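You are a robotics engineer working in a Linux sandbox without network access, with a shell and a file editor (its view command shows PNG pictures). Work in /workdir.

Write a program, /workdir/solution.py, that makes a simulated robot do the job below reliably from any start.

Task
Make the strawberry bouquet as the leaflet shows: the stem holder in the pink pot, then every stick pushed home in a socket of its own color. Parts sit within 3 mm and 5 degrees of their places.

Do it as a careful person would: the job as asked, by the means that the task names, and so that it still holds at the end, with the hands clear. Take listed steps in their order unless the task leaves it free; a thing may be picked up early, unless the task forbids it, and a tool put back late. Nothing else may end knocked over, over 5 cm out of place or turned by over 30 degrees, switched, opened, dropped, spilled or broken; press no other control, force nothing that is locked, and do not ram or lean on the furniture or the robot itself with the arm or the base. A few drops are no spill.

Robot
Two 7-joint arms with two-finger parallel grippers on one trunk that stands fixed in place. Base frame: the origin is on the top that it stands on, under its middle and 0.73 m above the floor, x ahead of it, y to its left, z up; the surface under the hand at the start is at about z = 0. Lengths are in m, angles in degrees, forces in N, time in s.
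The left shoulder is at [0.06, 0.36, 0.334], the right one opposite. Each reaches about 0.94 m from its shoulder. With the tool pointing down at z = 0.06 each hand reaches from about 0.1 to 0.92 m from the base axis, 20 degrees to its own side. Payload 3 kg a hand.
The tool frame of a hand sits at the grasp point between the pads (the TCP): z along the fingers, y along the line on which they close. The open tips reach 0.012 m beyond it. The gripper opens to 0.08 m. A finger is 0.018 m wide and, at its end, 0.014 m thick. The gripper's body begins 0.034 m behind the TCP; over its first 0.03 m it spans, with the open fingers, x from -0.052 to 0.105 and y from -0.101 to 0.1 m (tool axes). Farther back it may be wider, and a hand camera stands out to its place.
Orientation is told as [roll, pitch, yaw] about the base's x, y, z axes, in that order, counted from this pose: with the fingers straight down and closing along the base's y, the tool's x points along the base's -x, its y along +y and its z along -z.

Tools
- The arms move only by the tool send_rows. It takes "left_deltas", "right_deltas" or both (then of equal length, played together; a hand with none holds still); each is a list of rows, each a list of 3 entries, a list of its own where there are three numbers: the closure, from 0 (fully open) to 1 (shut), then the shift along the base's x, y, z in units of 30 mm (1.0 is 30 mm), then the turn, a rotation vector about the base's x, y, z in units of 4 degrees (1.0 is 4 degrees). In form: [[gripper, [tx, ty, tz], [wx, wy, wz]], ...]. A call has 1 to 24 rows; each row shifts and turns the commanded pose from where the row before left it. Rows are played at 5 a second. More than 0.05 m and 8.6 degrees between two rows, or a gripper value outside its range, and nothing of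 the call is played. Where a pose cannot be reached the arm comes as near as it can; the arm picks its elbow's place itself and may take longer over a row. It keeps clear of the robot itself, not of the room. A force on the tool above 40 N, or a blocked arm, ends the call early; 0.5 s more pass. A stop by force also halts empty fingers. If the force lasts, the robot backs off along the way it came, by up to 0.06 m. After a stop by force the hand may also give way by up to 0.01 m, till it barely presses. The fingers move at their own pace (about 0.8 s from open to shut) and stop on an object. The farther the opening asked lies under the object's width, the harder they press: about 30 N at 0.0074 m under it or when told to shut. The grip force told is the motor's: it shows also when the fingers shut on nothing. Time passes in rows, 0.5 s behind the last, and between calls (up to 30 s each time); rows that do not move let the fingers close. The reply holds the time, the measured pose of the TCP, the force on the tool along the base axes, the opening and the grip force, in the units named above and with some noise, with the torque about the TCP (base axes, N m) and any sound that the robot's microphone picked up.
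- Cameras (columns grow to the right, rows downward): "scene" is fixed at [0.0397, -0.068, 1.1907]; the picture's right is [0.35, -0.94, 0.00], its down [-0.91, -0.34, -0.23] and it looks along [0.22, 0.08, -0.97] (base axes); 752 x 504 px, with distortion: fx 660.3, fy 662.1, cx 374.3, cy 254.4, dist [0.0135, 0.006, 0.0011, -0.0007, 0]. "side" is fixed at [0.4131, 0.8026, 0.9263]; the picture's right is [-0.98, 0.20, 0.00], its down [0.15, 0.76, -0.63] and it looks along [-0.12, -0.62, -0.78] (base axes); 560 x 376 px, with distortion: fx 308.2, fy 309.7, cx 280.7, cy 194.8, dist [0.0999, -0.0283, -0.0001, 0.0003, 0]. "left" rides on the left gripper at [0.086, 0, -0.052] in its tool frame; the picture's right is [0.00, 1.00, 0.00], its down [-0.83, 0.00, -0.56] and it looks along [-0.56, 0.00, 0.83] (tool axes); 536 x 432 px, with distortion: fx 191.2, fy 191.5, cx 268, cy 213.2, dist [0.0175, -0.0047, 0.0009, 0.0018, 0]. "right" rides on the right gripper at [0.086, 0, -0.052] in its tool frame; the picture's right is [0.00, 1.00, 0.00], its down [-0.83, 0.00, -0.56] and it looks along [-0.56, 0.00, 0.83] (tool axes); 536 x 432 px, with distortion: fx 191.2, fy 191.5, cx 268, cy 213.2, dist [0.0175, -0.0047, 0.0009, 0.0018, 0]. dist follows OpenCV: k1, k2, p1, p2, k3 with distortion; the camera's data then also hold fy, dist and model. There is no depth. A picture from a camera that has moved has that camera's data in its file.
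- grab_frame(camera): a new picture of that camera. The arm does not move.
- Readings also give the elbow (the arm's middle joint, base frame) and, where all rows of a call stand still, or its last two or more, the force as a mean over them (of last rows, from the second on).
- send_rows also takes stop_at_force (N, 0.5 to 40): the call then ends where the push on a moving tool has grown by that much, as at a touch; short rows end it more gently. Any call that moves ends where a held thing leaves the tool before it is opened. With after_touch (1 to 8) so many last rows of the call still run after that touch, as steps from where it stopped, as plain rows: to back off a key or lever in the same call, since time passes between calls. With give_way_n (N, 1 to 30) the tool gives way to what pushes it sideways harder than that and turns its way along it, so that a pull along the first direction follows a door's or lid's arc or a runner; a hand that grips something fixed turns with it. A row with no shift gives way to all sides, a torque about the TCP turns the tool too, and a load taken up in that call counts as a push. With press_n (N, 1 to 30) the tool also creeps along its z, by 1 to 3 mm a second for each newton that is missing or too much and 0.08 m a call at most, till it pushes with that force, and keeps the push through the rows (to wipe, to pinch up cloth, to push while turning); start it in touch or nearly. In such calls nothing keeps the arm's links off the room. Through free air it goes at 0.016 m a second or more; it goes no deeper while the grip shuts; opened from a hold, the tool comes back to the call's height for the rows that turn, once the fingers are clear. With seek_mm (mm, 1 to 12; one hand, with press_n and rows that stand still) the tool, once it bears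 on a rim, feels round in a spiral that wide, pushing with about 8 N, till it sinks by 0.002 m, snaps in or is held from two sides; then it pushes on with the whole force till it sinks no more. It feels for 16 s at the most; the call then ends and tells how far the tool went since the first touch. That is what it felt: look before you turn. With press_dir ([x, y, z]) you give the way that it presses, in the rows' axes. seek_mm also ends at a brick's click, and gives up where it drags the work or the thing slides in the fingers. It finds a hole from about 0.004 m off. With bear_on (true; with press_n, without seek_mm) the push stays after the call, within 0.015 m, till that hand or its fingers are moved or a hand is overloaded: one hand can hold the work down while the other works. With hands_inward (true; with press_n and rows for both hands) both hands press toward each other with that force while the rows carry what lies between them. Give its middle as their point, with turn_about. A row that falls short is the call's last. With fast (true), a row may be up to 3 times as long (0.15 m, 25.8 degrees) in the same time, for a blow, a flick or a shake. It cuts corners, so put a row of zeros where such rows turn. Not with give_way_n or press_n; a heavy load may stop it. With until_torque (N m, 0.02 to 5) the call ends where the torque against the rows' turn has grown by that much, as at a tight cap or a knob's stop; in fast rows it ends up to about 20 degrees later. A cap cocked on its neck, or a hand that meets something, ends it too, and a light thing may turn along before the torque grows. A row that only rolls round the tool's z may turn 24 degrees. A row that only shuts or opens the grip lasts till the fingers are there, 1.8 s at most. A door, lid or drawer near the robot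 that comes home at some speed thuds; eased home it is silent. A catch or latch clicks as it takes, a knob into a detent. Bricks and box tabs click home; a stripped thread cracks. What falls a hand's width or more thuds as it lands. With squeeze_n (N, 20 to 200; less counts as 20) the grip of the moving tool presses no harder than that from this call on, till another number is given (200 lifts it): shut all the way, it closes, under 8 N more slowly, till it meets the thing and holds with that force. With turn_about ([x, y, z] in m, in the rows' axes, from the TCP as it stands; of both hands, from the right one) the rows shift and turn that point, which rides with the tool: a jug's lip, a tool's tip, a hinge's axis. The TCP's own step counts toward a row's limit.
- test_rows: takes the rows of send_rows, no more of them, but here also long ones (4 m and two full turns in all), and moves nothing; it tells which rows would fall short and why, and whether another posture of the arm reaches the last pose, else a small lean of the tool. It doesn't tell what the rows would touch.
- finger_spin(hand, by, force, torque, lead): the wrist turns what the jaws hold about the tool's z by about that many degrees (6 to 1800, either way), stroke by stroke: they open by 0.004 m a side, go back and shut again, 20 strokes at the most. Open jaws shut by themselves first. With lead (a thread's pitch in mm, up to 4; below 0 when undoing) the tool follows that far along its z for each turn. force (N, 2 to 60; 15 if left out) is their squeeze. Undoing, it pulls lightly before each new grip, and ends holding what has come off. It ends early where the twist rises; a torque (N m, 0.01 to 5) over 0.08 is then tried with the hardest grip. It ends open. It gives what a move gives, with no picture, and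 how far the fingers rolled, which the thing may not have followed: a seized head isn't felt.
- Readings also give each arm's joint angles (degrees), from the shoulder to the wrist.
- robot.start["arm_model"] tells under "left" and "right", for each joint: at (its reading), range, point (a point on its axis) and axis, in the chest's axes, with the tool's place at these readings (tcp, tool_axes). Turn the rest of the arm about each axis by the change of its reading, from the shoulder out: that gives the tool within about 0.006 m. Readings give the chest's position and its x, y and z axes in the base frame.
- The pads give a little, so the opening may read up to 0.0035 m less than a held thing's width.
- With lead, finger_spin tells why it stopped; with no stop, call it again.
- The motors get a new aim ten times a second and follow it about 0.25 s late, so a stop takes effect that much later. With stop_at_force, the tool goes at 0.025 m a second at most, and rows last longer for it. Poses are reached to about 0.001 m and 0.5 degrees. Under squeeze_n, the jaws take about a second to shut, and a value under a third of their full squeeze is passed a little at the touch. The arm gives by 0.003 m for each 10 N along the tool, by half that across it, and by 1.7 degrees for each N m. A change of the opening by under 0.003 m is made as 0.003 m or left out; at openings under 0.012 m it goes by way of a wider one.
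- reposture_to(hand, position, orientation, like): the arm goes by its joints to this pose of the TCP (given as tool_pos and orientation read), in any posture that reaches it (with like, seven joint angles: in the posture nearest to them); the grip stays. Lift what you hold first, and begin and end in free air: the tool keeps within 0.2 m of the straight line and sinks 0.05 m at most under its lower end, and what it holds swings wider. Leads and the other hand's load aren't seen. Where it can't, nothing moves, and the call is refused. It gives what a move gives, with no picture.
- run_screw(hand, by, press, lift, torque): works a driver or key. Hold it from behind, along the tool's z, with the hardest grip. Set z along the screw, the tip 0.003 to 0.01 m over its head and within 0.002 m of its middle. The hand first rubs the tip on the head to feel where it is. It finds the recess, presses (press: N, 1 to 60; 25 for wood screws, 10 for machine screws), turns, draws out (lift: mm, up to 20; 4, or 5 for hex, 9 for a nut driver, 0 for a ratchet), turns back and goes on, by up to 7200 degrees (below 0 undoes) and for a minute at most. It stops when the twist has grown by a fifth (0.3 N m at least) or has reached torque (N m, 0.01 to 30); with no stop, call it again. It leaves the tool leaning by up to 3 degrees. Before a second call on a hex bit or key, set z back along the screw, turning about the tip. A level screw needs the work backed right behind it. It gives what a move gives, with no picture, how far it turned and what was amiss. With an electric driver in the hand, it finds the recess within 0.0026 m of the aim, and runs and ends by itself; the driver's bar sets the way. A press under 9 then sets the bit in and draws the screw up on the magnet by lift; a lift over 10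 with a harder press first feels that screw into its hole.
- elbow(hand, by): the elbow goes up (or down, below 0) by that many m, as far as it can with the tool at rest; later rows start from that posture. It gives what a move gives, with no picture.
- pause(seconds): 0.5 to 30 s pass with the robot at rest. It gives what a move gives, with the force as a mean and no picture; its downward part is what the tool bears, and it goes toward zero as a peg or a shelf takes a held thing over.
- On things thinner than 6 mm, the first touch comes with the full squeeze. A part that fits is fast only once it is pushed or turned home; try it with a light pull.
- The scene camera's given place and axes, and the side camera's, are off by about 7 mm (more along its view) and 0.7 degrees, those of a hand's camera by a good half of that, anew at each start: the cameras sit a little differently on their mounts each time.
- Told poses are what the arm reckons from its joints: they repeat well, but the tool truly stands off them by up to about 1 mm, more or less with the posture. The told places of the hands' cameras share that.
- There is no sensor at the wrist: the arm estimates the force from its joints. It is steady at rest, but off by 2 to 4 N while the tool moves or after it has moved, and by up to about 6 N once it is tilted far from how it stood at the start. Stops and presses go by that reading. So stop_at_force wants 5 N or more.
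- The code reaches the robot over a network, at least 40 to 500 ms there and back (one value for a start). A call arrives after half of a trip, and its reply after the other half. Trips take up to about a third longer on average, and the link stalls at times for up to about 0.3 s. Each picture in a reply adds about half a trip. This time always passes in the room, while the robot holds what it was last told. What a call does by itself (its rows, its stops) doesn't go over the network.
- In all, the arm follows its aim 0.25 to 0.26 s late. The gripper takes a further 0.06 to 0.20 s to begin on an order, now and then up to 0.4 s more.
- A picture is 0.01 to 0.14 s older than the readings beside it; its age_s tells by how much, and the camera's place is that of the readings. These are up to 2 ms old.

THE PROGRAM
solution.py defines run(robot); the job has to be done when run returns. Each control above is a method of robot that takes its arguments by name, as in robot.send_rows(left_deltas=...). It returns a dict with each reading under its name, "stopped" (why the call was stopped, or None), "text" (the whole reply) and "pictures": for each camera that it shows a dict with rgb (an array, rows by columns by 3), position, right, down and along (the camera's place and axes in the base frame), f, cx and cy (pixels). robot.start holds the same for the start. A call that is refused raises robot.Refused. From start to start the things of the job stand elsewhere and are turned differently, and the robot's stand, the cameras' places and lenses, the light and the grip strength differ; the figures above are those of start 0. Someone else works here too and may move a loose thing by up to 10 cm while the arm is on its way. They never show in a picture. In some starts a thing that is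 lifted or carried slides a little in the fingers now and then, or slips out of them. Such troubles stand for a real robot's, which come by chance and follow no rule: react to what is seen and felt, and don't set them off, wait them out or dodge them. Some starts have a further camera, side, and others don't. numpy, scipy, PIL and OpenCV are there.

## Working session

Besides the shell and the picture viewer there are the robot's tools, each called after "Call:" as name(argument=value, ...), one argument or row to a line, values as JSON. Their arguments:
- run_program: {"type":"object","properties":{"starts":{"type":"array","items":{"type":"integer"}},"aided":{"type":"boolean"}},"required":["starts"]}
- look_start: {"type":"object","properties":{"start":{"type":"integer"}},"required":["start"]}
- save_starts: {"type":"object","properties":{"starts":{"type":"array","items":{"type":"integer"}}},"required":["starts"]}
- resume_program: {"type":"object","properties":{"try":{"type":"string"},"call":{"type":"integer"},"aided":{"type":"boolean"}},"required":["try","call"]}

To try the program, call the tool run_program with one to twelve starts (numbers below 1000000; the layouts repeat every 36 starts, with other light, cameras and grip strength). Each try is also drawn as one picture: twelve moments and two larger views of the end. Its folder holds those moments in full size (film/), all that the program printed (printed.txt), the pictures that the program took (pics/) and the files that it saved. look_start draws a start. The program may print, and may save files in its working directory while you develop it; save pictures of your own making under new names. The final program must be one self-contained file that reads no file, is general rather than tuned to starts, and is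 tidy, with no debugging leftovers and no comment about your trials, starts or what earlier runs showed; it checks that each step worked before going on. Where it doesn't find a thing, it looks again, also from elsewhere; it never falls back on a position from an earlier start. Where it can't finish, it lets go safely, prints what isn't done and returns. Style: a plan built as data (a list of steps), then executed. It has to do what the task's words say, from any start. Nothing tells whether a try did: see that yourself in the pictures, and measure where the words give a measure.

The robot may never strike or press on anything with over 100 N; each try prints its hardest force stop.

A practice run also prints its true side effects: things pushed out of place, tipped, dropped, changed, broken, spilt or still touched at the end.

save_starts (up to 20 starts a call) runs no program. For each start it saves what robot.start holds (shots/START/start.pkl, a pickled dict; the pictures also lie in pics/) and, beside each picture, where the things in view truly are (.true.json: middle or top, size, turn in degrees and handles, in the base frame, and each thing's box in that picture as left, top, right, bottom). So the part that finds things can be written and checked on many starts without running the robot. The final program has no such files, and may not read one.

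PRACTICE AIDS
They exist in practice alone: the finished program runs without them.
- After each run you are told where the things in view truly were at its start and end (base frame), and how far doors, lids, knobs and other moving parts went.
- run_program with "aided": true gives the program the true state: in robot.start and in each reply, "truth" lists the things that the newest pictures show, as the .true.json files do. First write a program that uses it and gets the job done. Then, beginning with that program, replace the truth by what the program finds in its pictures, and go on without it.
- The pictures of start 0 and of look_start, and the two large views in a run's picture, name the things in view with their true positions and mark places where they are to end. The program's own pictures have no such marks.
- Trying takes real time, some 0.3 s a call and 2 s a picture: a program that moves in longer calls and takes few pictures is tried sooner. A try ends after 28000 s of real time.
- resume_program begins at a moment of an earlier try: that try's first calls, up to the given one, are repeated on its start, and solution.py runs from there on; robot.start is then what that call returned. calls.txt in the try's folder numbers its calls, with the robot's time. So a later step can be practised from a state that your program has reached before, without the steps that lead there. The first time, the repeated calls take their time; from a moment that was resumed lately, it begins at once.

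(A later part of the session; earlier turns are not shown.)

```bash
cd /workdir; cat src/f_motion.py src/g_work.py
```

```text
# ---------------------------------------------------------------------------- keeping clear

POLE = np.vstack([balls(np.linspace([0, 0, 0.1], [-0.17, 0, 0.8], 24), 0.028),
                  balls(np.linspace([-0.08, 0, 0.065], [0.06, 0, 0.065], 8), 0.042), balls([0, 0, 0.02], 0.055)])
LINK_MARGIN = 12 * MM


class Clearance:
    """Tells how clear one arm, with what it holds, stays of the table's things and the other arm."""

    def __init__(self, arm, table, things, opening, other_arm, held=None):
        self.arm, self.table, self.opening, self.held = arm, table, opening, held
        self.things = things
        self.other_arm, self.bulky = other_arm, np.vstack([POLE, other_arm])
        self.tree = cKDTree(things[:, :3])

    def near(self, points, reach):
        low, high = points.reshape(-1, 3).min(0) - reach, points.reshape(-1, 3).max(0) + reach
        things = np.vstack([self.things, self.bulky])
        return things[((things[:, :3] > low - things[:, 3:]) & (things[:, :3] < high + things[:, 3:])).all(1)]

    def to_things(self, some):
        distance, index = self.tree.query(some[..., :3], k=2, distance_upper_bound=some[..., 3].max() + 0.07)
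        radius = np.append(self.things[:, 3], 0)[index]
        return np.minimum((distance - radius).min(-1) - some[..., 3], 0.05).min(-1)

    def to_points(self, points):
        return self.to_things(np.concatenate([points, 0 * points[..., :1]], -1))

    def hand(self, tools, opening, way_in=0.0, shut_to=None):
        """Gaps of the fingers and of the gripper's body."""
        corners = place(tools, both_fingers(FINGER_CORNERS, opening)), place(tools, BODY_CORNERS)
        gaps = hand_gaps(tools, opening, self.near(np.concatenate(corners, 1), 0.04 + way_in), way_in, shut_to)
        return [np.minimum(gap, self.table.fixed_gap(points).min(1)) for gap, points in zip(gaps, corners)]

    def load(self, tools):
        """Gap of the held thing."""
        if self.held is None:
            return np.ones(len(tools))
        held = place_balls(tools, self.held)
        fixed = (self.table.fixed_gap(held[..., :3]) - held[..., 3]).min(-1)
        return np.minimum(np.minimum(self.to_things(held), ball_gap(held, self.bulky)), fixed)

    def links(self, postures):
        """Gap of the arm's links, less the margin that they need."""
        frames = self.arm.frames(postures)
        links = self.arm.link_balls(frames)
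        moving = links[:, LINK_OF_BALL >= 2]
        hand = place_balls(frames[:, 7], BODY_BALLS[::2] if self.held is None
                           else np.vstack([BODY_BALLS[::2], self.held[::3]]))
        trunk = np.concatenate([links[:, LINK_OF_BALL <= 1], np.broadcast_to(self.arm.foot, (len(links), 3, 4))], 1)
        return np.min([self.to_things(moving), ball_gap(moving, self.bulky), ball_gap(hand, self.other_arm),
                       (self.table.fixed_gap(moving[..., :3]) - moving[..., 3]).min(-1),
                       ball_gap(np.concatenate([links[:, -9:], hand], 1), trunk) + 8 * MM,
                       ball_gap(hand, links[:, 9:17])], 0) - LINK_MARGIN

    def free(self, postures):
        """The least of all gaps, for postures in free air."""
        tools = self.arm.tool(postures)
        return np.min([*self.hand(tools, self.opening), self.load(tools), self.links(postures) + LINK_MARGIN], 0)

    def postures_for(self, tools, near=None, step=8 * DEG, most=3):
        """Clear postures for the tool poses, a few for each: (index of the pose, posture, cost)."""
        index, postures = self.arm.solve(tools, step)
        cost = self.arm.strain(postures)
        if near is not None:
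            cost = cost + 0.05 * ((postures - near) ** 2).sum(1)
        order = np.lexsort((cost, index))
        index, postures, cost = index[order], postures[order], cost[order]
        rank = np.arange(len(index)) - np.searchsorted(index, index)
        keep = np.zeros(len(index), bool)
        for ranks in ((0, 2, 4), range(6, 16, 2), range(16, 60, 2)):
            enough = np.bincount(index[keep], minlength=len(tools)) >= most
            tried = np.nonzero(np.isin(rank, ranks) & ~enough[index])[0]
            if len(tried):
                gap = self.links(postures[tried])
                keep[tried] = gap > 0
                cost[tried] += np.exp(-np.maximum(gap, 0) / 0.01)
        return index[keep], postures[keep], cost[keep]

    def route(self, start, goal):
        """Waypoints, the goal last, between which the joints can move evenly; None if none are found."""
        ends = np.array([start, goal])
        end_gaps = self.free(ends)

        def passable(a, b):
            coarse = np.linspace(a, b, 5)
            postures = np.linspace(b, a, int(self.arm.apart(coarse[1:], coarse[:-1]).sum() / 0.015) + 2, endpoint=False)
            for some in (postures[::5], postures):
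                away = self.arm.apart(some[:, None], ends)
                needed = (end_gaps - 0.2 * np.abs(end_gaps) - MM + 6 * margin * away).min(1)
                if (self.free(some) < np.minimum(needed, margin)).any():
                    return False
            return True

        for margin, attempts in ((0.022, 120), (0.012, 300), (0.006, 500)):
            path = [start, goal] if passable(start, goal) else self.search(ends, passable, attempts)
            if path:
                short = [0]
                while short[-1] < len(path) - 1:
                    short.append(next(j for j in range(len(path) - 1, short[-1], -1)
                                      if j == short[-1] + 1 or passable(path[short[-1]], path[j])))
                return [path[j] for j in short[1:]]
        return None

    def search(self, ends, passable, attempts):
        """Grows paths from both ends, first by straight moves of the hand and then at random, until two meet."""
        paths, outward = [[[end]] for end in ends], np.sign(self.arm.shoulder[1])
        low, high = self.arm.low + np.array([6, 6, 6, 56, 6, 6, 6]) * DEG, self.arm.high - 6 * DEG
        escapes = [(side, self.arm.follow(ends[side], shifted(self.arm.tool(ends[side]), np.array(shift)), step=0.03))
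                   for shift in ((0, 0, 0.06), (0, 0, 0.13), (0.06, 0, 0.1), (0.15, 0, 0.12), (0.1, 0.1 * outward, 0.1))
                   for side in (0, 1)]
        aims = [(side, trail[-1]) for side, trail in escapes if trail is not None] + [(0, rest_posture(self.arm))]
        for attempt in range(attempts):
            if attempt < len(aims):
                side, aim = aims[attempt]
            else:
                side = attempt % 2
                aim = paths[side][RANDOM.integers(len(paths[side]))][-1]
                aim = aim + RANDOM.choice([0, 0.2]) * (rest_posture(self.arm) - aim)
                aim = np.clip(aim + RANDOM.normal(0, RANDOM.uniform(0.05, 0.4), 7), low, high)
            own, other = (sorted(some, key=lambda path: norm(path[-1] - aim))[:2] for some in (paths[side], paths[1 - side]))
            grown = next((path + [aim] for path in own if passable(path[-1], aim)), None)
            if grown:
                paths[side].append(grown)
                met = next((path for path in other if passable(aim, path[-1])), None)
                if met:
                    return (grown + met[::-1])[::1 - 2 * side]
        return None


def rest_posture(arm):
    """Hand high above the arm's own side, and the shoulder turned so that it leaves most room for the other arm."""
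    return np.array([50, -5, -47, 92, 0, 95, 5] if arm.name == "right" else [-50, -5, 60, 92, 0, 95, 10]) * DEG


# ---------------------------------------------------------------------------- driving the robot

EMPTY = 1.2 * MM  # the opening under which the fingers have nothing between them


class Hand:
    """One arm of the robot: its pose, its grip and its camera."""

    def __init__(self, driver, name):
        self.driver, self.name = driver, name
        self.arm = Arm(name, driver.robot.start)
        self.closure = 1 - self.opening / FULL_OPENING
        self.held = None  # the thing in the fingers, with its frame in the tool's
        self.confirmed = 0  # how many measurements in a row have found it where it was

    def reading(self, key):
        return np.array(self.driver.readings[f"{self.name}_{key}"], float)

    @property
    def tool(self):
        turn = Rotation.from_euler("xyz", self.reading("orientation"), degrees=True)
        return pose(self.reading("tool_pos"), turn.as_matrix() @ TOOL_DOWN)

    @property
    def posture(self):
        return self.reading("joint angles") * DEG * self.arm.sense

    @property
    def opening(self):
        return float(self.reading("opening"))

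    @property
    def load(self):
        """The held thing, in the base frame."""
        return self.held.at(self.tool @ self.held.frame)

    def take(self, thing, frame):
        """Notes that the fingers have closed on the thing, which has this frame in the tool's."""
        self.held, self.confirmed = Stick(thing.kind, frame) if thing.kind else make_holder(frame), -1
        self.held.hinge = invert(frame) @ pose(axes=axes_from(frame[:3, 2], np.cross(EY, frame[:3, 2])))
        self.held.leeway = leeway([2, 1, 2], [3, 5, 0.2 if thing.kind else 3])

    def balls(self):
        own = self.arm.balls(self.posture, self.opening)
        return own if self.held is None else np.vstack([own, self.load.balls()])

    def send(self, rows, **options):
        rows = [[float(np.clip(self.closure, 0, 1)), (shift / 0.03).tolist(), (turn / (4 * DEG)).tolist()]
                for shift, turn in rows]
        return self.driver.call("send_rows", **{f"{self.name}_deltas": rows}, **options)

    def move(self, goal, step=0.015, **options):
        """A straight move.  Returns why it stopped early, or None."""
        shift, turn = offset(self.tool, goal)
        count = int(np.ceil(max(norm(shift) / step, norm(turn) / (5 * DEG), 1)))
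        for first in range(0, count, 24):
            stopped = self.send([(shift / count, turn / count)] * min(24, count - first), **options)
            if stopped:
                return stopped
        return "refused: out of reach" if norm(self.tool[:3, 3] - goal[:3, 3]) > 9 * MM else None

    def grip(self, opening, squeeze=200):
        if abs(opening - self.opening) > 1.5 * MM:
            self.closure = 1 - opening / FULL_OPENING
            self.send([(np.zeros(3), np.zeros(3))], squeeze_n=squeeze)

    def swing(self, posture):
        """An even move of the joints, in parts short enough to stay near a straight line."""
        start = self.posture
        for parts in range(1, 12):
            steps = np.linspace(start, posture, 8 * parts + 1)
            points = self.arm.tool(steps)[:, :3, 3]
            arcs = np.array([points[8 * i:8 * i + 9] for i in range(parts)])
            bulge = norm(arcs - np.linspace(arcs[:, 0], arcs[:, -1], 9, axis=1)).max()
            dip = (arcs[:, [0, -1], 2].min(1) - arcs[..., 2].min(1)).max()
            if bulge < 0.08 and dip < 0.025 and np.abs(posture - start).max() < parts * 100 * DEG:
                break
        for target in steps[8::8]:
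            tool = self.arm.tool(target)
            turn = Rotation.from_matrix(tool[:3, :3] @ TOOL_DOWN).as_euler("xyz", degrees=True)
            stopped = self.driver.call("reposture_to", hand=self.name, position=tool[:3, 3].tolist(),
                                       orientation=turn.tolist(), like=(target / DEG * self.arm.sense).tolist())
            if stopped:
                return stopped
            if self.arm.apart(self.posture, target) > 0.05:
                return "the arm took another posture"
        return None


# Where each hand's camera stands in a survey: x, y and which way it is turned.
STATIONS = {"left": [(0.42, 0.53, -10), (0.28, 0.49, 20), (0.27, 0.31, 0), (0.42, 0.30, -50), (0.41, 0.12, -80),
                     (0.24, 0.14, -30), (0.34, 0.0, 30)],
            "right": [(0.42, -0.40, 10), (0.27, -0.38, 0), (0.24, -0.20, 25), (0.42, -0.20, 60), (0.41, -0.01, 90),
                      (0.22, -0.04, 40), (0.35, 0.08, -20)]}
SURVEY_HEIGHT = 0.295
SEEN = 0.25  # the evidence from which on a thing counts as seen


def aimed_cameras(spots, target, yaws):
    """Tool poses that put the camera on the spots, looking at the target."""
    along = unit(target - spots)
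    down = unit(across(heading(yaws), along))
    return pose(spots, np.stack([np.cross(down, along), down, along], -1)) @ invert(CAMERA_MOUNT)


def held_up(hand, reason):
    """A move that the robot refused has touched nothing."""
    return (Detour if reason.startswith("refused") else Setback)(f"the {hand.name} hand was held up ({reason})")


def best_fit(trials, reaches):
    """Fits each thing to its picture.  Returns the one borne out best, the first being favoured, and its evidence."""
    rated = []
    for thing, view in trials:
        fit([thing], [view], reaches)
        rated.append((thing, evidence(thing, view)))
    return max(rated, key=lambda pair: pair[1] * (1.15 if pair is rated[0] else 1))


def jostled(frame):
    """The frame, and the same a little off in each direction."""
    return [frame, *shifted(frame, np.vstack([np.eye(3), -np.eye(3)]) * 6 * MM)]


class Workplace:
    """The robot, together with what it knows of the table."""

    def __init__(self, robot):
        self.robot, self.readings = robot, robot.start
        self.hands = {name: Hand(self, name) for name in HANDS}
        self.cameras = {name: Camera() for name in HANDS}
        self.table = Table(*green_extent([View(picture, Camera()) for picture in robot.start["pictures"].values()]))

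    def call(self, control, **arguments):
        try:
            self.readings = getattr(self.robot, control)(**arguments)
        except self.robot.Refused as refusal:
            return f"refused: {refusal}"
        for hand in self.hands.values():
            if hand.held and (hand.opening < EMPTY or f"({hand.name} hand): the held thing left" in str(self.readings["stopped"])):
                hand.held, hand.closure = None, 1 - hand.opening / FULL_OPENING
                raise Setback(f"the {hand.name} hand has lost its load")
        return self.readings["stopped"]

    def other(self, hand):
        return self.hands[OTHER[hand.name]]

    def clearance(self, hand, things=None):
        return Clearance(hand.arm, self.table, self.table.obstacles() if things is None else things, hand.opening,
                         self.other(hand).balls(), hand.held and hand.held.balls())

    def travel(self, hand, posture, things=None):
        if hand.arm.apart(hand.posture, posture) < 8 * MM:
            return
        route = self.clearance(hand, things).route(hand.posture, posture)
        if route is None:
            raise Detour(f"the {hand.name} hand has no clear way")
        for waypoint in route:
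            stopped = hand.swing(waypoint)
            if stopped:
                raise held_up(hand, stopped)

    def park(self, hand, things=None):
        self.travel(hand, rest_posture(hand.arm), things)

    def go_to_any(self, hand, tools, costs, things=None):
        """Goes to the cheapest of the tool poses that is in free air and can be reached.  Tells if there was one."""
        clear = self.clearance(hand, things)
        roomy = np.nonzero(np.min([*clear.hand(tools, hand.opening), clear.load(tools)], 0) > 12 * MM)[0]
        index, postures, strain = clear.postures_for(tools[roomy], hand.posture, 10 * DEG, 1)
        for posture in postures[np.argsort(0.5 * strain + costs[roomy[index]])[:12:4]]:
            with suppress(Detour):
                self.travel(hand, posture, things)
                return True
        return False

    def look(self, hand, without=None):
        """A picture from the hand's camera, less its own gripper; its place is reckoned from the tool's."""
        view = View(self.robot.grab_frame(camera=hand.name)["pictures"][hand.name], self.cameras[hand.name])
        view.told = hand.tool @ CAMERA_MOUNT
        view.hide_gripper(hand.tool, hand.opening)
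        loads = [some.load.balls() for some in self.hands.values() if some.held and some is not without]
        view.bodies = np.vstack([POLE, self.other(hand).arm.balls(self.other(hand).posture, self.other(hand).opening),
                                 hand.balls()[:15], *loads])
        return view

    def look_from(self, hand, spot, target, yaw, things):
        """A picture from the nearest viewpoint that can be reached, or None."""
        toward_middle = -np.sign(spot[1])
        changes = grid([0, -0.04, 0.04], np.array([0, 0.05, 0.1]) * toward_middle, [0, 0.03, 0.06, 0.1, 0.15, 0.2],
                       np.array([0, -25, 25, -55, 55, -90, 90]) * DEG)
        tools = aimed_cameras(spot + changes[:, :3], target, yaw + changes[:, 3])
        if not self.go_to_any(hand, tools, 15 * norm(changes[:, :3]) + 0.5 * np.abs(changes[:, 3]), things):
            return None
        view = self.look(hand)
        view.paint_balls(view.open, view.bodies, MM)
        return view

    def survey(self):
        """Looks over the whole table, from places that differ a little each time, and models it anew."""
        things, views = np.vstack([self.table.obstacles(), self.table.unseen()]), []
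        for hand in sorted(self.hands.values(), key=lambda hand: hand.held is not None):
            self.park(hand)
        for hand in self.hands.values():
            for x, y, yaw in STATIONS[hand.name] + RANDOM.uniform(-1, 1, (7, 3)) * [0.02, 0.02, 20]:
                target = self.table.middle + [x, y, 0]
                views.append(self.look_from(hand, target + EZ * SURVEY_HEIGHT, target, yaw * DEG, things))
            self.park(hand, things)
        in_hand = [hand.held for hand in self.hands.values() if hand.held]
        self.table = read_table(list(filter(None, views)), in_hand, self.table)

    def shown(self, thing, view, twin=None):
        """The picture, less the parts where the robot or other things hide this one."""
        return view.clear_for(twin or thing, np.vstack([self.table.obstacles(thing), view.bodies]))

    def stands(self, stick, view):
        """Fits a stick that was just pushed home to the picture, and tells if it leans no more than its socket allows."""
        view, upright = self.shown(stick, view), stick.axis
        fit([stick], [view], (7, 4, 2.5, 1.5))
        return evidence(stick, view) > SEEN and angle_between(stick.axis, upright) < 6 * DEG

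    def spot(self, thing, view, guesses=(), play=None, needed=SEEN):
        """A twin of the thing where the picture shows it, near its frame or the guessed ones; or None.

        An arm's told pose is off by a little, differently in each posture, so a hand is steered by
        where its own camera shows a thing from close by.
        """
        play = play or (([3, 3, 2.5], [2, 2, 4]) if thing.kind else ([3, 3, 1], [0.2, 0.2, 2]))
        trials = [thing.at(frame).loosened(leeway(*play)) for frame in list(guesses) or [thing.frame]]
        best, borne_out = best_fit([(trial, self.shown(thing, view, trial)) for trial in trials], (7, 4, 2.5, 1.5))
        return best if borne_out > needed else None

    def spot_in_pot(self, view):
        """The seated holder as the picture shows it, going by the pot's rim, which the sticks hide least."""
        pot, holder = self.table.pot, self.table.holder
        seen = self.spot(pot, view, needed=0.2)
        if seen is None or norm(seen.position - pot.position) > 8 * MM:
            raise Setback("the pot is not where it was seen")
        shift = self.spot(pot, view, play=(1, 0.2), needed=-1).position - pot.position
        return self.spot(holder, view, [shifted(holder.frame, shift)], (0.5, [0.2, 0.2, 1.2]), needed=-1)

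    def refit_hold(self, hand, view, reaches, guesses=()):
        """The held thing fitted to the picture, and the picture with its place told in the tool's frame."""
        view = view.relative_to(hand.tool)
        return best_fit([(hand.held.at(frame), view) for frame in list(guesses) or [hand.held.frame]], reaches)[0], view

    def measure_hold(self, hand):
        """Finds out where the held stick's tip is, by looking at it before bare table."""
        things = np.vstack([self.table.obstacles(), POLE, *(some.arm.foot for some in self.hands.values())])
        clear = Clearance(None, self.table, things, 0, things[:0])
        for attempt in range(4):
            scale = RANDOM.uniform(min(attempt / 3, 0.6), 1, (600, 1))
            shifts, turns = (RANDOM.normal(0, size, (600, 3)) * scale for size in (0.1, 0.5))
            tools = pose(hand.tool[:3, 3] + shifts, Rotation.from_rotvec(turns).as_matrix() @ hand.tool[:3, :3])
            eyes = place(tools, CAMERA_MOUNT[None, :3, 3])
            rays = unit(place(tools, np.linspace(hand.held.position, hand.held.tip, 4)[1:]) - eyes)
            ground = eyes + rays * eyes[..., 2:] / np.maximum(-rays[..., 2:], 0.01)
            spots = np.linspace(0.7 * eyes + 0.3 * ground, ground, 16, axis=2)
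            room = clear.to_points(spots)
            bare = (rays[:, -1, 2] < -0.55) & (room[:, -1] > 0.025) & self.table.inside(ground[:, -1], 0.1) & (ground[:, -1, 0] > 0.15)
            costs = 10 * norm(shifts) + 2 * norm(turns) - 20 * room.sum(1)
            if bare.any() and self.go_to_any(hand, tools[bare], costs[bare]):
                view = self.look(hand)
                view.shaded = True
                trial, view = self.refit_hold(hand, view, (10, 6, 3, 2, 1.5), jostled(hand.held.frame))
                if evidence(trial, view) > SEEN and coloured(trial, view) > 0.5 and shows_tip(view, trial):
                    hand.confirmed = hand.confirmed + 1 if norm(trial.tip - hand.held.tip) < 2.5 * MM else 0
                    hand.held.frame = trial.frame
                    return
        raise Setback(f"the stick in the {hand.name} hand cannot be made out")

    def has_slid(self, hand, view, by_tip):
        trial, view = self.refit_hold(hand, view, (4, 2.5, 1.5))
        gain = evidence(trial, view) - evidence(hand.held, view)
        return (hand.confirmed < 2 and norm(trial.tip - hand.held.tip) > 2.2 * MM
                and gain > (0.02 if by_tip and shows_tip(view, trial) else 0.1))
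```

```bash
cd /workdir; cat src/h_plan.py
```

```text
# ---------------------------------------------------------------------------- ways to do things

RUN_UP = 70 * MM  # straight part before a grasp
BACK_OFF = 38 * MM  # straight part after letting go
STAGING = 12 * MM  # height of a stick's tip over its socket where the straight part begins
LIFT = 0.11
RELEASE = 7 * MM  # how far each finger moves to let go in free air
PLANTING_ANGLES = np.arange(-30, 41, 10) * DEG
HAND_OVER_COST = 3.0
HIDDEN_COST = 1.5  # of a socket that the hand's camera will not see
IMPOSSIBLE = 100.0  # a cost from which on a way is not taken
# A grasp is set by: distance below the head, angle of the tip from the fingers toward the camera, roll round the
# stick, skew of the pads, how far the fingers stop short, how far they stand aside, and their play on either side.
GRASP_UNITS = np.array([MM, DEG, DEG, DEG, MM, MM, MM])
HEAD_LIMITS = np.array([[0, -115, -360, -65, 0, -3, 3.5], [0, 115, 360, 65, 7, 3, 8]]) * GRASP_UNITS
SHAFT_LIMITS = np.array([[32, -150, -360, -15, 0, -5, 4.5], [140, 150, 360, 15, 9, 5, 9]]) * GRASP_UNITS


@dataclass(eq=False)
class Grasps:
    """Tool poses in a thing's frame, one or a stack of them."""
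    tool: np.ndarray
    width: np.ndarray
    opening: np.ndarray
    cost: np.ndarray
    settings: np.ndarray

    def __getitem__(self, index):
        return Grasps(*(column[index] for column in vars(self).values()))

    def __add__(self, more):
        return Grasps(*map(np.concatenate, zip(vars(self).values(), vars(more).values())))

    @property
    def on_head(self):
        return self.settings[..., 0] == 0


@dataclass(eq=False)
class Way:
    """A tool pose that a hand can get to on a straight line from a posture."""
    hand: Hand
    tool: np.ndarray
    posture: np.ndarray
    cost: float
    choice: int
    thing: Thing = None
    grasp: Grasps = None
    exit: list = None
    socket: int = None

    def shift_for(self, seen):
        """How far the grasp has to shift to meet the thing where it is seen."""
        return (seen.frame @ self.grasp.tool)[:3, 3] - self.tool[:3, 3]

    def suits(self, seen):
        return norm(self.shift_for(seen)) < 9 * MM and angle_between(seen.axis, self.thing.axis) < 9 * DEG


def stick_grasps(kind, settings):
    on_head = settings[:, :1] == 0
    settings = np.where(on_head, np.clip(settings, *HEAD_LIMITS), np.clip(settings, *SHAFT_LIMITS))
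    below, angle, roll, skew, short, aside, play = settings.T
    on_head = on_head[:, 0]
    np.minimum(below, kind.length - 5 * MM, out=below)
    if kind.flat:
        roll[on_head] = np.round(roll[on_head] / (np.pi / 2)) * np.pi / 2
        skew[on_head & (np.abs(np.sin(roll)) < 0.5)] = 0
    tools = pose(np.outer(-below, EZ), spin(2, roll) @ spin(1, -angle) @ TOOL_DOWN @ spin(2, skew))
    points = place(invert(tools[on_head]), HEART if kind.flat else BERRY)
    touching = [side * points[..., 1:2] > (side * points[..., 1:2]).max(1, keepdims=True) - MM for side in (1, -1)]
    one, two = ((points * near).sum(1) / near.sum(1) for near in touching)
    middle, width = np.zeros((len(tools), 3)), np.full(len(tools), 2 * SHAFT_RADIUS)
    middle[on_head], width[on_head] = (one + two) / 2, np.ptp(points[..., 1], axis=1)
    cost = ((below - 42 * MM) / 0.04) ** 2 + ((np.abs(angle) - np.pi / 2) / 0.7) ** 2 + (skew / 0.2) ** 2 + 0.3 * (angle < 0)
    cost[on_head] = (angle_between(one - two, EY) / 0.25) ** 4 + np.abs(skew[on_head])
    cost += tight(10 * MM - short + 2 * MM * on_head, 3 * MM) + tight(play - np.abs(aside), 3 * MM) + (aside / 0.008) ** 2
    return Grasps(tools @ pose(middle + np.outer(aside, EY) - np.outer(short, EZ)), width, width + 2 * play, cost, settings)


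def rolls_of(kind, step):
    """The turns about its shaft that leave a stick looking the same."""
    return np.arange(0, 360, 180 if kind.flat else step) * DEG


def head_grasps(kind, rolls=None, plays=(5 * MM, 8 * MM)):
    rolls = rolls_of(kind, 15) if rolls is None else rolls
    return stick_grasps(kind, grid([0], PLANTING_ANGLES, rolls, [0], [4 * MM], [0], plays))


def shaft_grasps(kind):
    return stick_grasps(kind, grid(np.arange(40, kind.length / MM - 8, 15), [-110, -90, -70, 70, 90, 110],
                                   np.arange(0, 360, 15), [0], [2], [0], [9]) * GRASP_UNITS)


def holder_grasps():
    """From above, by the middle socket."""
    turns = np.arange(0, 360, 7.5) * DEG
    return Grasps(pose(EZ * 47 * MM, spin(2, turns) @ TOOL_DOWN), *np.outer([16 * MM, 32 * MM, 0], np.ones(len(turns))),
                  np.zeros((len(turns), 7)))


def clear_of(thing, grasps):
    """Those of the grasps whose open hand comes in without touching the thing."""
    fingers, body = hand_gaps(grasps.tool, grasps.opening, thing.filling, RUN_UP)
    return grasps[(fingers > 0.5 * MM) & (body > 3 * MM)]


def backed(tools, distance=RUN_UP):
    return tools @ pose(-EZ * distance)


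def along_path(path, step):
    return np.vstack([np.linspace(a, b, int(norm(b - a) / step) + 2) for a, b in zip([np.zeros(3)] + path, path)])


def tight(gap, scale):
    return 3 * np.minimum(np.exp(np.minimum(-gap / scale, 3)), 2 + np.abs(gap) / scale * 0.5)


def tightness(fingers, body):
    """A cost for small gaps of the fingers and of the gripper's body."""
    return tight(fingers, 3 * MM) + tight(body, 6 * MM) + IMPOSSIBLE * ((fingers < MM) | (body < 2 * MM))


def cost_of(way):
    return way.cost if way else IMPOSSIBLE


def cheapest(ways):
    return min(ways, key=cost_of, default=None)


def thinned(costs):
    """The possible choices, cheapest first, and ever fewer of the dearer ones."""
    order = np.argsort(costs)[:(costs < IMPOSSIBLE).sum()]
    ranks = np.unique((1.02 ** np.arange(400) - 1) // 0.02).astype(int)
    return order[ranks[ranks < len(order)]]


def exits(thing, others):
    """Ways to take the thing out of its place without moving others: lists of shifts."""
    if thing.kind and thing.standing:
        return [[thing.axis * LIFT]]
    ahead = unit(across(thing.axis, EZ)) if thing.kind else thing.frame[:3, 0]
    ways = [spin(2, turn * DEG) @ ahead for turn in (0, 90, -90, 180, 45, -45, 135, -135)]
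    paths = [[EZ * LIFT]] + [[(way + EZ * rise) * length, way * length + EZ * LIFT]
                             for length in (0.02, 0.045, 0.08) for rise in (1, 0.15) for way in ways]
    own = thing.balls()
    near = [some[norm(some[:, :3] - thing.position) < 0.25] for some in (other.balls() for other in others)]
    trees = [(cKDTree(some[:, :3]), np.append(some[:, 3], 0)) for some in near if len(some)]

    def gap(shifts, tree, radii):
        distance, index = tree.query(own[:, :3] + shifts[:, None], distance_upper_bound=0.06)
        return (distance - radii[index] - own[:, 3]).min()

    allowed = [min(gap(np.zeros((1, 3)), *tree), MM) - 1.5 * MM for tree in trees]
    clear = (path for path in paths if all(gap(along_path(path, 2 * MM), *tree) > least for tree, least in zip(trees, allowed)))
    return list(itertools.islice(clear, 4))


def anyhow(hand, grasps):
    return 0.0


def for_laying_down(hand, grasps):
    """Only a stick that is held from its side can be laid down."""
    return IMPOSSIBLE * (np.abs(np.abs(grasps.settings[:, 1]) - np.pi / 2) > 50 * DEG)


class Planner:
    """Looks for ways on the model of the table, with the idle arm at rest."""

    def __init__(self, table, hands, shunned):
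        self.table, self.hands, self.shunned = table, hands, shunned

    def clearance(self, hand, things, held=None):
        idle = self.hands[OTHER[hand.name]].arm
        return Clearance(hand.arm, self.table, things, 0.05, idle.balls(rest_posture(idle), 0.05), held)

    def best_way(self, hand, clear, tools, costs, moves):
        """The cheapest of the tool poses from which the arm can make moves(choice).

        These are lists of poses; the first list leads, backwards, to where the approach begins.
        """
        for tool in self.shunned:
            costs = costs + 5 * np.exp(-(norm(tools[:, :3, 3] - tool[:3, 3]) / 0.015) ** 2
                                       - ((tools[:, :3, :3] - tool[:3, :3]) ** 2).sum((1, 2)) / 0.4)
        order, best = thinned(costs), None
        for batch in np.array_split(order, len(order) // 30 + 1):
            if len(batch) == 0 or costs[batch[0]] + 0.3 > cost_of(best):
                break
            index, postures, strain = clear.postures_for(tools[batch])
            totals = costs[batch[index]] + 0.6 * strain
            for i in np.argsort(totals)[:40]:
                choice = batch[index[i]]
                if totals[i] > cost_of(best):
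                    break
                trails = [hand.arm.follow(postures[i], *move, step=0.02) for move in moves(choice)]
                if trails and all(trail is not None for trail in trails) and clear.links(np.vstack(trails)).min() > -3 * MM:
                    best = Way(hand, tools[choice], trails[0][-1], totals[i], choice)
        return best

    def pick(self, thing, going_on, others=None):
        """The best way to pick the thing up, or None.  going_on(hand, grasps) is the cost of what follows."""
        others = [other for other in (others or self.table.things()) + self.table.next_door if other is not thing]
        paths, things = exits(thing, others), np.vstack([other.balls() for other in others])
        if not paths:
            return None
        clear = {hand: self.clearance(hand, things) for hand in self.hands.values()}
        room = Clearance(None, self.table, things, 0, np.vstack([hand.arm.foot for hand in clear]))

        def rated(grasps):
            grasps = clear_of(thing, grasps[(thing.frame @ grasps.tool)[:, 2, 2] < -0.25])
            tools = thing.frame @ grasps.tool
            gaps = room.hand(tools, grasps.opening, RUN_UP, grasps.width)
            return replace(grasps, cost=grasps.cost + 0.7 * (1 + tools[:, 2, 2]) + tightness(*gaps))

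        def best_of(grasps):
            tools = thing.frame @ grasps.tool

            @cache
            def exit_for(choice):
                return next((path for path in paths if tightness(*room.hand(
                    shifted(tools[choice], along_path(path, 8 * MM)), grasps.width[choice])).max() < IMPOSSIBLE), None)

            def moves(choice):
                path = exit_for(choice)
                return [[backed(tools[choice])], shifted(tools[choice], np.array(path))] if path else []

            way = cheapest([self.best_way(hand, clear[hand], tools, grasps.cost + going_on(hand, grasps), moves)
                            for hand in clear])
            return way and replace(way, thing=thing, grasp=grasps[way.choice], exit=exit_for(way.choice))

        if not thing.kind:
            return best_of(rated(holder_grasps()))
        grasps = rated(head_grasps(thing.kind) + shaft_grasps(thing.kind))
        found = best_of(grasps)
        if found and found.grasp.cost < 2.5:
            return found
        for limits in (HEAD_LIMITS, SHAFT_LIMITS):
            some = rated(stick_grasps(thing.kind, self.grasps_from_above(thing, limits, 1500)))
            for spread in (0.4, 0.25, 0.15, 0.1):
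                luck = RANDOM.gumbel(0, 8 * spread, len(some.cost))
                seeds = np.repeat(some.settings[np.argsort(some.cost % IMPOSSIBLE - luck)[:80]], 6, 0)
                noise = RANDOM.normal(0, spread, seeds.shape) * [30, 20, 20, 30, 5, 5, 4] * GRASP_UNITS
                some += rated(stick_grasps(thing.kind, seeds + noise * (limits[0] < limits[1])))
            grasps += some
        return best_of(grasps)

    def near_pot(self, stick):
        return norm(stick.balls()[:, :2] - self.table.pot.position[:2]).min() < 0.19

    def later(self, stick, kinds, going_on):
        """The cost of picking the stick up when it is the last of its kind, and the bouquet has these kinds."""
        rank = KINDS.index(stick.kind)
        staying = [thing for thing in self.table.things() if not thing.kind or KINDS.index(thing.kind) > rank]
        return cost_of(self.pick(stick, going_on, staying + self.table.bouquet(kinds)))

    def most_pressing(self, things, going_on):
        """The way to pick one of the things that is easy now, or that will only get harder; or None."""
        def rank(way):
            stick = way.thing
            if not (stick.kind and self.near_pot(stick) and len(ways) > 1):
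                return way.cost
            return 2 * way.cost - min(self.later(stick, KINDS[:KINDS.index(stick.kind) + 1], going_on), way.cost + 15)
        ways = list(filter(None, (self.pick(thing, going_on) for thing in things)))
        return min(ways, key=rank, default=None)

    def fenced_in(self, kind):
        """The way to pick a stick of a later kind that this kind would put out of reach, or None."""
        rank = KINDS.index(kind)
        for stick in self.table.waiting():
            if KINDS.index(stick.kind) > rank and self.near_pot(stick):
                later = self.later(stick, KINDS[:rank + 1], anyhow)
                way = self.pick(stick, for_laying_down) if later > 12 else None
                if cost_of(way) < later - 5:
                    return way
        return None

    def blocker(self, things, going_on):
        """The way to pick a stick that lies in the way of one of the things, or None."""
        def distance(stick):
            return min(ball_gap(stick.balls()[None], thing.balls())[0] for thing in things if thing is not stick)

        def frees(stick):
            others = [other for other in self.table.things() if other is not stick]
            return any(self.pick(thing, going_on, others) for thing in things if thing is not stick)

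        near = sorted((stick for stick in self.table.waiting() if stick not in things and distance(stick) < 0.1), key=distance)
        for stick in sorted(near[:6], key=lambda stick: not frees(stick)):
            way = self.pick(stick, for_laying_down) or self.pick(stick, anyhow)
            if way:
                return way
        return None

    def grasps_from_above(self, stick, limits, count):
        """Random settings for grasps that come more or less from above."""
        settings = RANDOM.uniform(limits[0], np.minimum(limits[1], [stick.kind.length] + [9] * 6), (count, 7))
        up, side = stick.frame[2, :3], RANDOM.choice([-1, 1], count)
        lean = RANDOM.normal(0, 1, (2, count)) * RANDOM.choice([4, 12, 30], (2, count)) * DEG
        settings[:, 1] = side * (np.arccos(up[2]) + lean[0])
        settings[:, 2] = np.arctan2(-side * up[1], -side * up[0]) + lean[1]
        return settings

    def plantings(self, kind, holds, home, things):
        """The tool poses that put a stick home, and for each of the holds the best way of each hand."""
        homes = home @ pose(axes=spin(2, rolls_of(kind, 7.5)))
        rise, opening = home[:3, 2] * (SOCKET_DEPTH + STAGING), kind.thickness + 10 * MM
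        mouth = place(home, np.array([[0, 0, SOCKET_DEPTH - kind.length]]))
        clear = {hand: self.clearance(hand, things) for hand in self.hands.values()}
        room = Clearance(None, self.table, things, 0, np.vstack([hand.arm.foot for hand in clear]))
        for hold in holds:
            tools = homes @ invert(hold)
            costs = tightness(*room.hand(tools, opening, BACK_OFF))
            for share in (0.5, 1):
                gaps = tightness(*room.hand(shifted(tools, rise * share), opening - 8 * MM))
                costs += np.where(gaps < IMPOSSIBLE, 0.2 * gaps, gaps)
            eyes = place(shifted(tools, rise), CAMERA_MOUNT[None, :3, 3])
            sight_lines = mouth + (eyes - mouth) * np.linspace(0.15, 0.8, 12)[:, None]
            costs += HIDDEN_COST * (room.to_points(sight_lines) < 3 * MM)

            def way_for(hand, tools=tools, costs=costs):
                return self.best_way(hand, clear[hand], tools, costs, lambda choice: (
                    [shifted(tools[choice], rise)], [backed(tools[choice], BACK_OFF)]))
            yield way_for

    def plant(self, hand, urgency):
        """The best way to push the held stick home, or None; urgency is a rebate for each socket."""
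        ways, things = [], self.table.obstacles()
        for socket in self.table.free_sockets(hand.held.kind):
            way = next(self.plantings(hand.held.kind, [hand.held.frame], self.table.home(socket), things))(hand)
            ways.append(way and replace(way, socket=socket, cost=way.cost - urgency.get(socket, 0)))
        return cheapest(ways)

    def holder_turn(self):
        """How to turn the holder in the pot, so that its hardest outer socket is as easy as can be."""
        table, outer = copy.copy(self.table), KINDS[-1]
        table.sticks, table.holder = [], make_holder(pose())
        holds = invert(head_grasps(outer, [0], [0]).tool)[::-2]

        def hardness(socket, things, enough):
            least = IMPOSSIBLE
            for way_for, hand in itertools.product(self.plantings(outer, holds, table.home(socket), things), self.hands.values()):
                least = min(least, cost_of(way_for(hand)))
                if least < enough:
                    break
            return least

        worst = {}
        for turn in np.arange(0, 90, 7.5) * DEG:
            table.holder.frame = pose(table.pot.position + EZ * HOLDER_SEAT, spin(2, turn))
            table.sticks = table.bouquet(KINDS[:-1])
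            things, limit, worst[turn] = table.obstacles(), min(worst.values(), default=np.inf), 0
            for socket in sorted(table.free_sockets(outer), key=lambda socket: table.home(socket)[0, 3]):
                if worst[turn] < limit:
                    worst[turn] = max(worst[turn], hardness(socket, things, max(worst[turn], 2)))
        return min(worst, key=worst.get)

    def seat(self, hand, turn):
        """The best way to set the held holder into the pot, or None."""
        seats = pose(self.table.pot.position + EZ * HOLDER_SEAT, spin(2, turn + np.arange(4) * np.pi / 2))
        tools, clear = seats @ invert(hand.held.frame), self.clearance(hand, self.table.obstacles())
        return self.best_way(hand, clear, tools, tightness(*clear.hand(tools, 0.03, RUN_UP)),
                             lambda choice: [[shifted(tools[choice], EZ * RUN_UP)]])

    def lay_down(self, hand, count=6000):
        """The best way to put the held thing on a free spot of the table, or None."""
        table, thing, uniform = self.table, hand.held, RANDOM.uniform
        spots = table.middle + uniform([0.17, -0.46, 0], [0.46, 0.5, 0], (count, 3))
        lean = uniform(78, 102, count) * DEG if thing.kind else np.zeros(count)
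        tools = pose(spots, spin(2, uniform(0, 7, count)) @ spin(1, lean) @ spin(2, uniform(0, 7, count))) @ invert(thing.frame)
        tools = tools[tools[:, 2, 2] < -0.55][:1200]
        if len(tools) == 0:
            return None
        load, fingers = place_balls(tools, thing.balls()), place(tools, both_fingers(FINGER_CORNERS, hand.opening))
        lowest = np.minimum((load[..., 2] - load[..., 3]).min(1), fingers[..., 2].min(1) - MM)
        tools = shifted(tools, np.outer(MM - lowest, EZ))
        load, middles = place_balls(tools, thing.balls()), (tools @ thing.frame)[:, :3, 3]
        clear = self.clearance(hand, table.obstacles())
        room, from_pot = clear.to_things(load), norm(load[..., :2] - table.pot.position[:2]).min(1)
        costs = (middles[:, 2] / (4 * MM) + 2 * tools[:, 2, 2] + tight(room - 0.02, 0.012) + IMPOSSIBLE * (room < 4 * MM)
                 + tight(from_pot - 0.17, 0.02) + tight(ball_gap(load, np.vstack([clear.bulky, hand.arm.foot])) - 0.04, 0.02)
                 + tightness(np.ones(len(tools)), clear.hand(tools, hand.opening + 0.014, RUN_UP)[1]))
        return self.best_way(hand, clear, tools, costs, lambda choice: (
            [shifted(tools[choice], EZ * RUN_UP)], [backed(tools[choice], BACK_OFF)]))

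    def hand_over(self, giver, going_on, count=5000):
        """The best ways for the giver and for the other hand to meet, or None."""
        taker, stick = self.hands[OTHER[giver.name]], giver.held
        grasps = clear_of(stick, head_grasps(stick.kind, plays=[8 * MM]) + shaft_grasps(stick.kind))
        takes = stick.frame @ grasps.tool
        swept = place_balls(backed(pose(), np.array([[0], [0.025], [0.05]])), hand_balls(giver.opening + 2 * RELEASE))
        gaps = hand_gaps(takes, grasps.opening, np.vstack([hand_balls(giver.opening), *swept]), RUN_UP, grasps.width)
        costs = (grasps.cost + going_on(taker, grasps) + tightness(gaps[0] - MM, gaps[1] - 4 * MM) + 0.5 * takes[:, 2, 0])
        choices = RANDOM.choice(np.argsort(costs)[:60], count)
        choices = choices[costs[choices] < IMPOSSIBLE]
        gives = pose(axes=Rotation.from_quat(RANDOM.normal(size=(len(choices), 4))).as_matrix())
        meetings = self.table.middle * [1, 0.5, 0] + RANDOM.uniform([0.32, -0.12, 0.26], [0.5, 0.12, 0.4], (len(choices), 3))
        gives = shifted(gives, meetings - (gives @ stick.frame)[:, :3, 3])
        tools = {giver: gives, taker: gives @ takes[choices]}
        costs = costs[choices] + sum(2 * (1 - tools[hand][:, :3, 2] @ unit([0.2, -hand.arm.shoulder[1], -0.4] * np.array([0.4, 1, 1])))
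                                     for hand in tools)
        some = np.argsort(costs)[:400]
        things, postures, clear = self.table.obstacles(), {}, {}
        for hand in tools:
            clear[hand] = self.clearance(hand, things, stick.balls() if hand is giver else None)
            gap = np.min([*clear[hand].hand(tools[hand][some], 0.05, RUN_UP), clear[hand].load(tools[hand][some])], 0)
            some = some[gap > 0.02]
            index, found, strain = clear[hand].postures_for(tools[hand][some], most=1)
            order = np.argsort(-strain)
            postures[hand] = dict(zip(some[index[order]], zip(found[order], strain[order])))
            some = some[np.unique(index)]
        totals = {i: costs[i] + 0.6 * sum(postures[hand][i][1] for hand in tools) for i in some}
        for i in sorted(totals, key=totals.get):
            trails = {hand: hand.arm.follow(postures[hand][i][0], backed(tools[hand][i]), step=0.02) for hand in tools}
            if any(trail is None or clear[hand].links(trail).min() < 0 for hand, trail in trails.items()):
                continue
            if all(ball_gap(hand.arm.link_balls(hand.arm.frames(trails[hand])),
                            other.arm.balls(trails[other][0], 0.05)).min() > 0.02 for hand, other in (tools, list(tools)[::-1])):
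                return (Way(giver, tools[giver][i], trails[giver][0], totals[i], i),
                        Way(taker, tools[taker][i], trails[taker][-1], totals[i], i, grasp=grasps[choices[i]]))
        return None


class Outlook:
    """What it will cost to get a stick of one kind home, by the hand that has it and by how it holds it."""

    def __init__(self, planner, kind):
        table, hands = planner.table, list(planner.hands.values())
        holds, things = invert(head_grasps(kind, [0], [0]).tool), table.obstacles()
        sockets = table.free_sockets(kind)
        costs = np.array([[[cost_of(way_for(hand)) for hand in hands]
                           for way_for in planner.plantings(kind, holds, table.home(socket), things)] for socket in sockets])
        # The hardest sockets come first, while they have the fewest neighbours.
        rebates = 1.5 * np.minimum(costs.min((1, 2)), 12)
        costs = np.where(costs < IMPOSSIBLE, costs - rebates[:, None, None], 2 * IMPOSSIBLE).min(0)
        self.kind, self.possible = kind, costs.min() < IMPOSSIBLE
        self.urgency = dict(zip(sockets, rebates + costs.min()))
        self.direct = {hand.name: costs[:, i] - costs.min() for i, hand in enumerate(hands)}

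    def handing_on(self, hand, on_head):
        """The cost if the stick has to change hands first."""
        own, other = self.direct[hand.name].min(), self.direct[OTHER[hand.name]].min()
        return np.minimum(own + 2 * HAND_OVER_COST, other + np.where(on_head, 3, 1) * HAND_OVER_COST)

    def going_on(self, hand, grasps):
        _, angle, roll, skew = grasps.settings.T[:4]
        straight = grasps.on_head & (np.abs(skew) < 12 * DEG) & (np.abs(np.sin(roll)) * self.kind.flat < 0.5)
        direct = np.interp(angle * 0.999, PLANTING_ANGLES, self.direct[hand.name], IMPOSSIBLE, IMPOSSIBLE)
        return np.minimum(np.where(straight, direct, IMPOSSIBLE), self.handing_on(hand, grasps.on_head))
```

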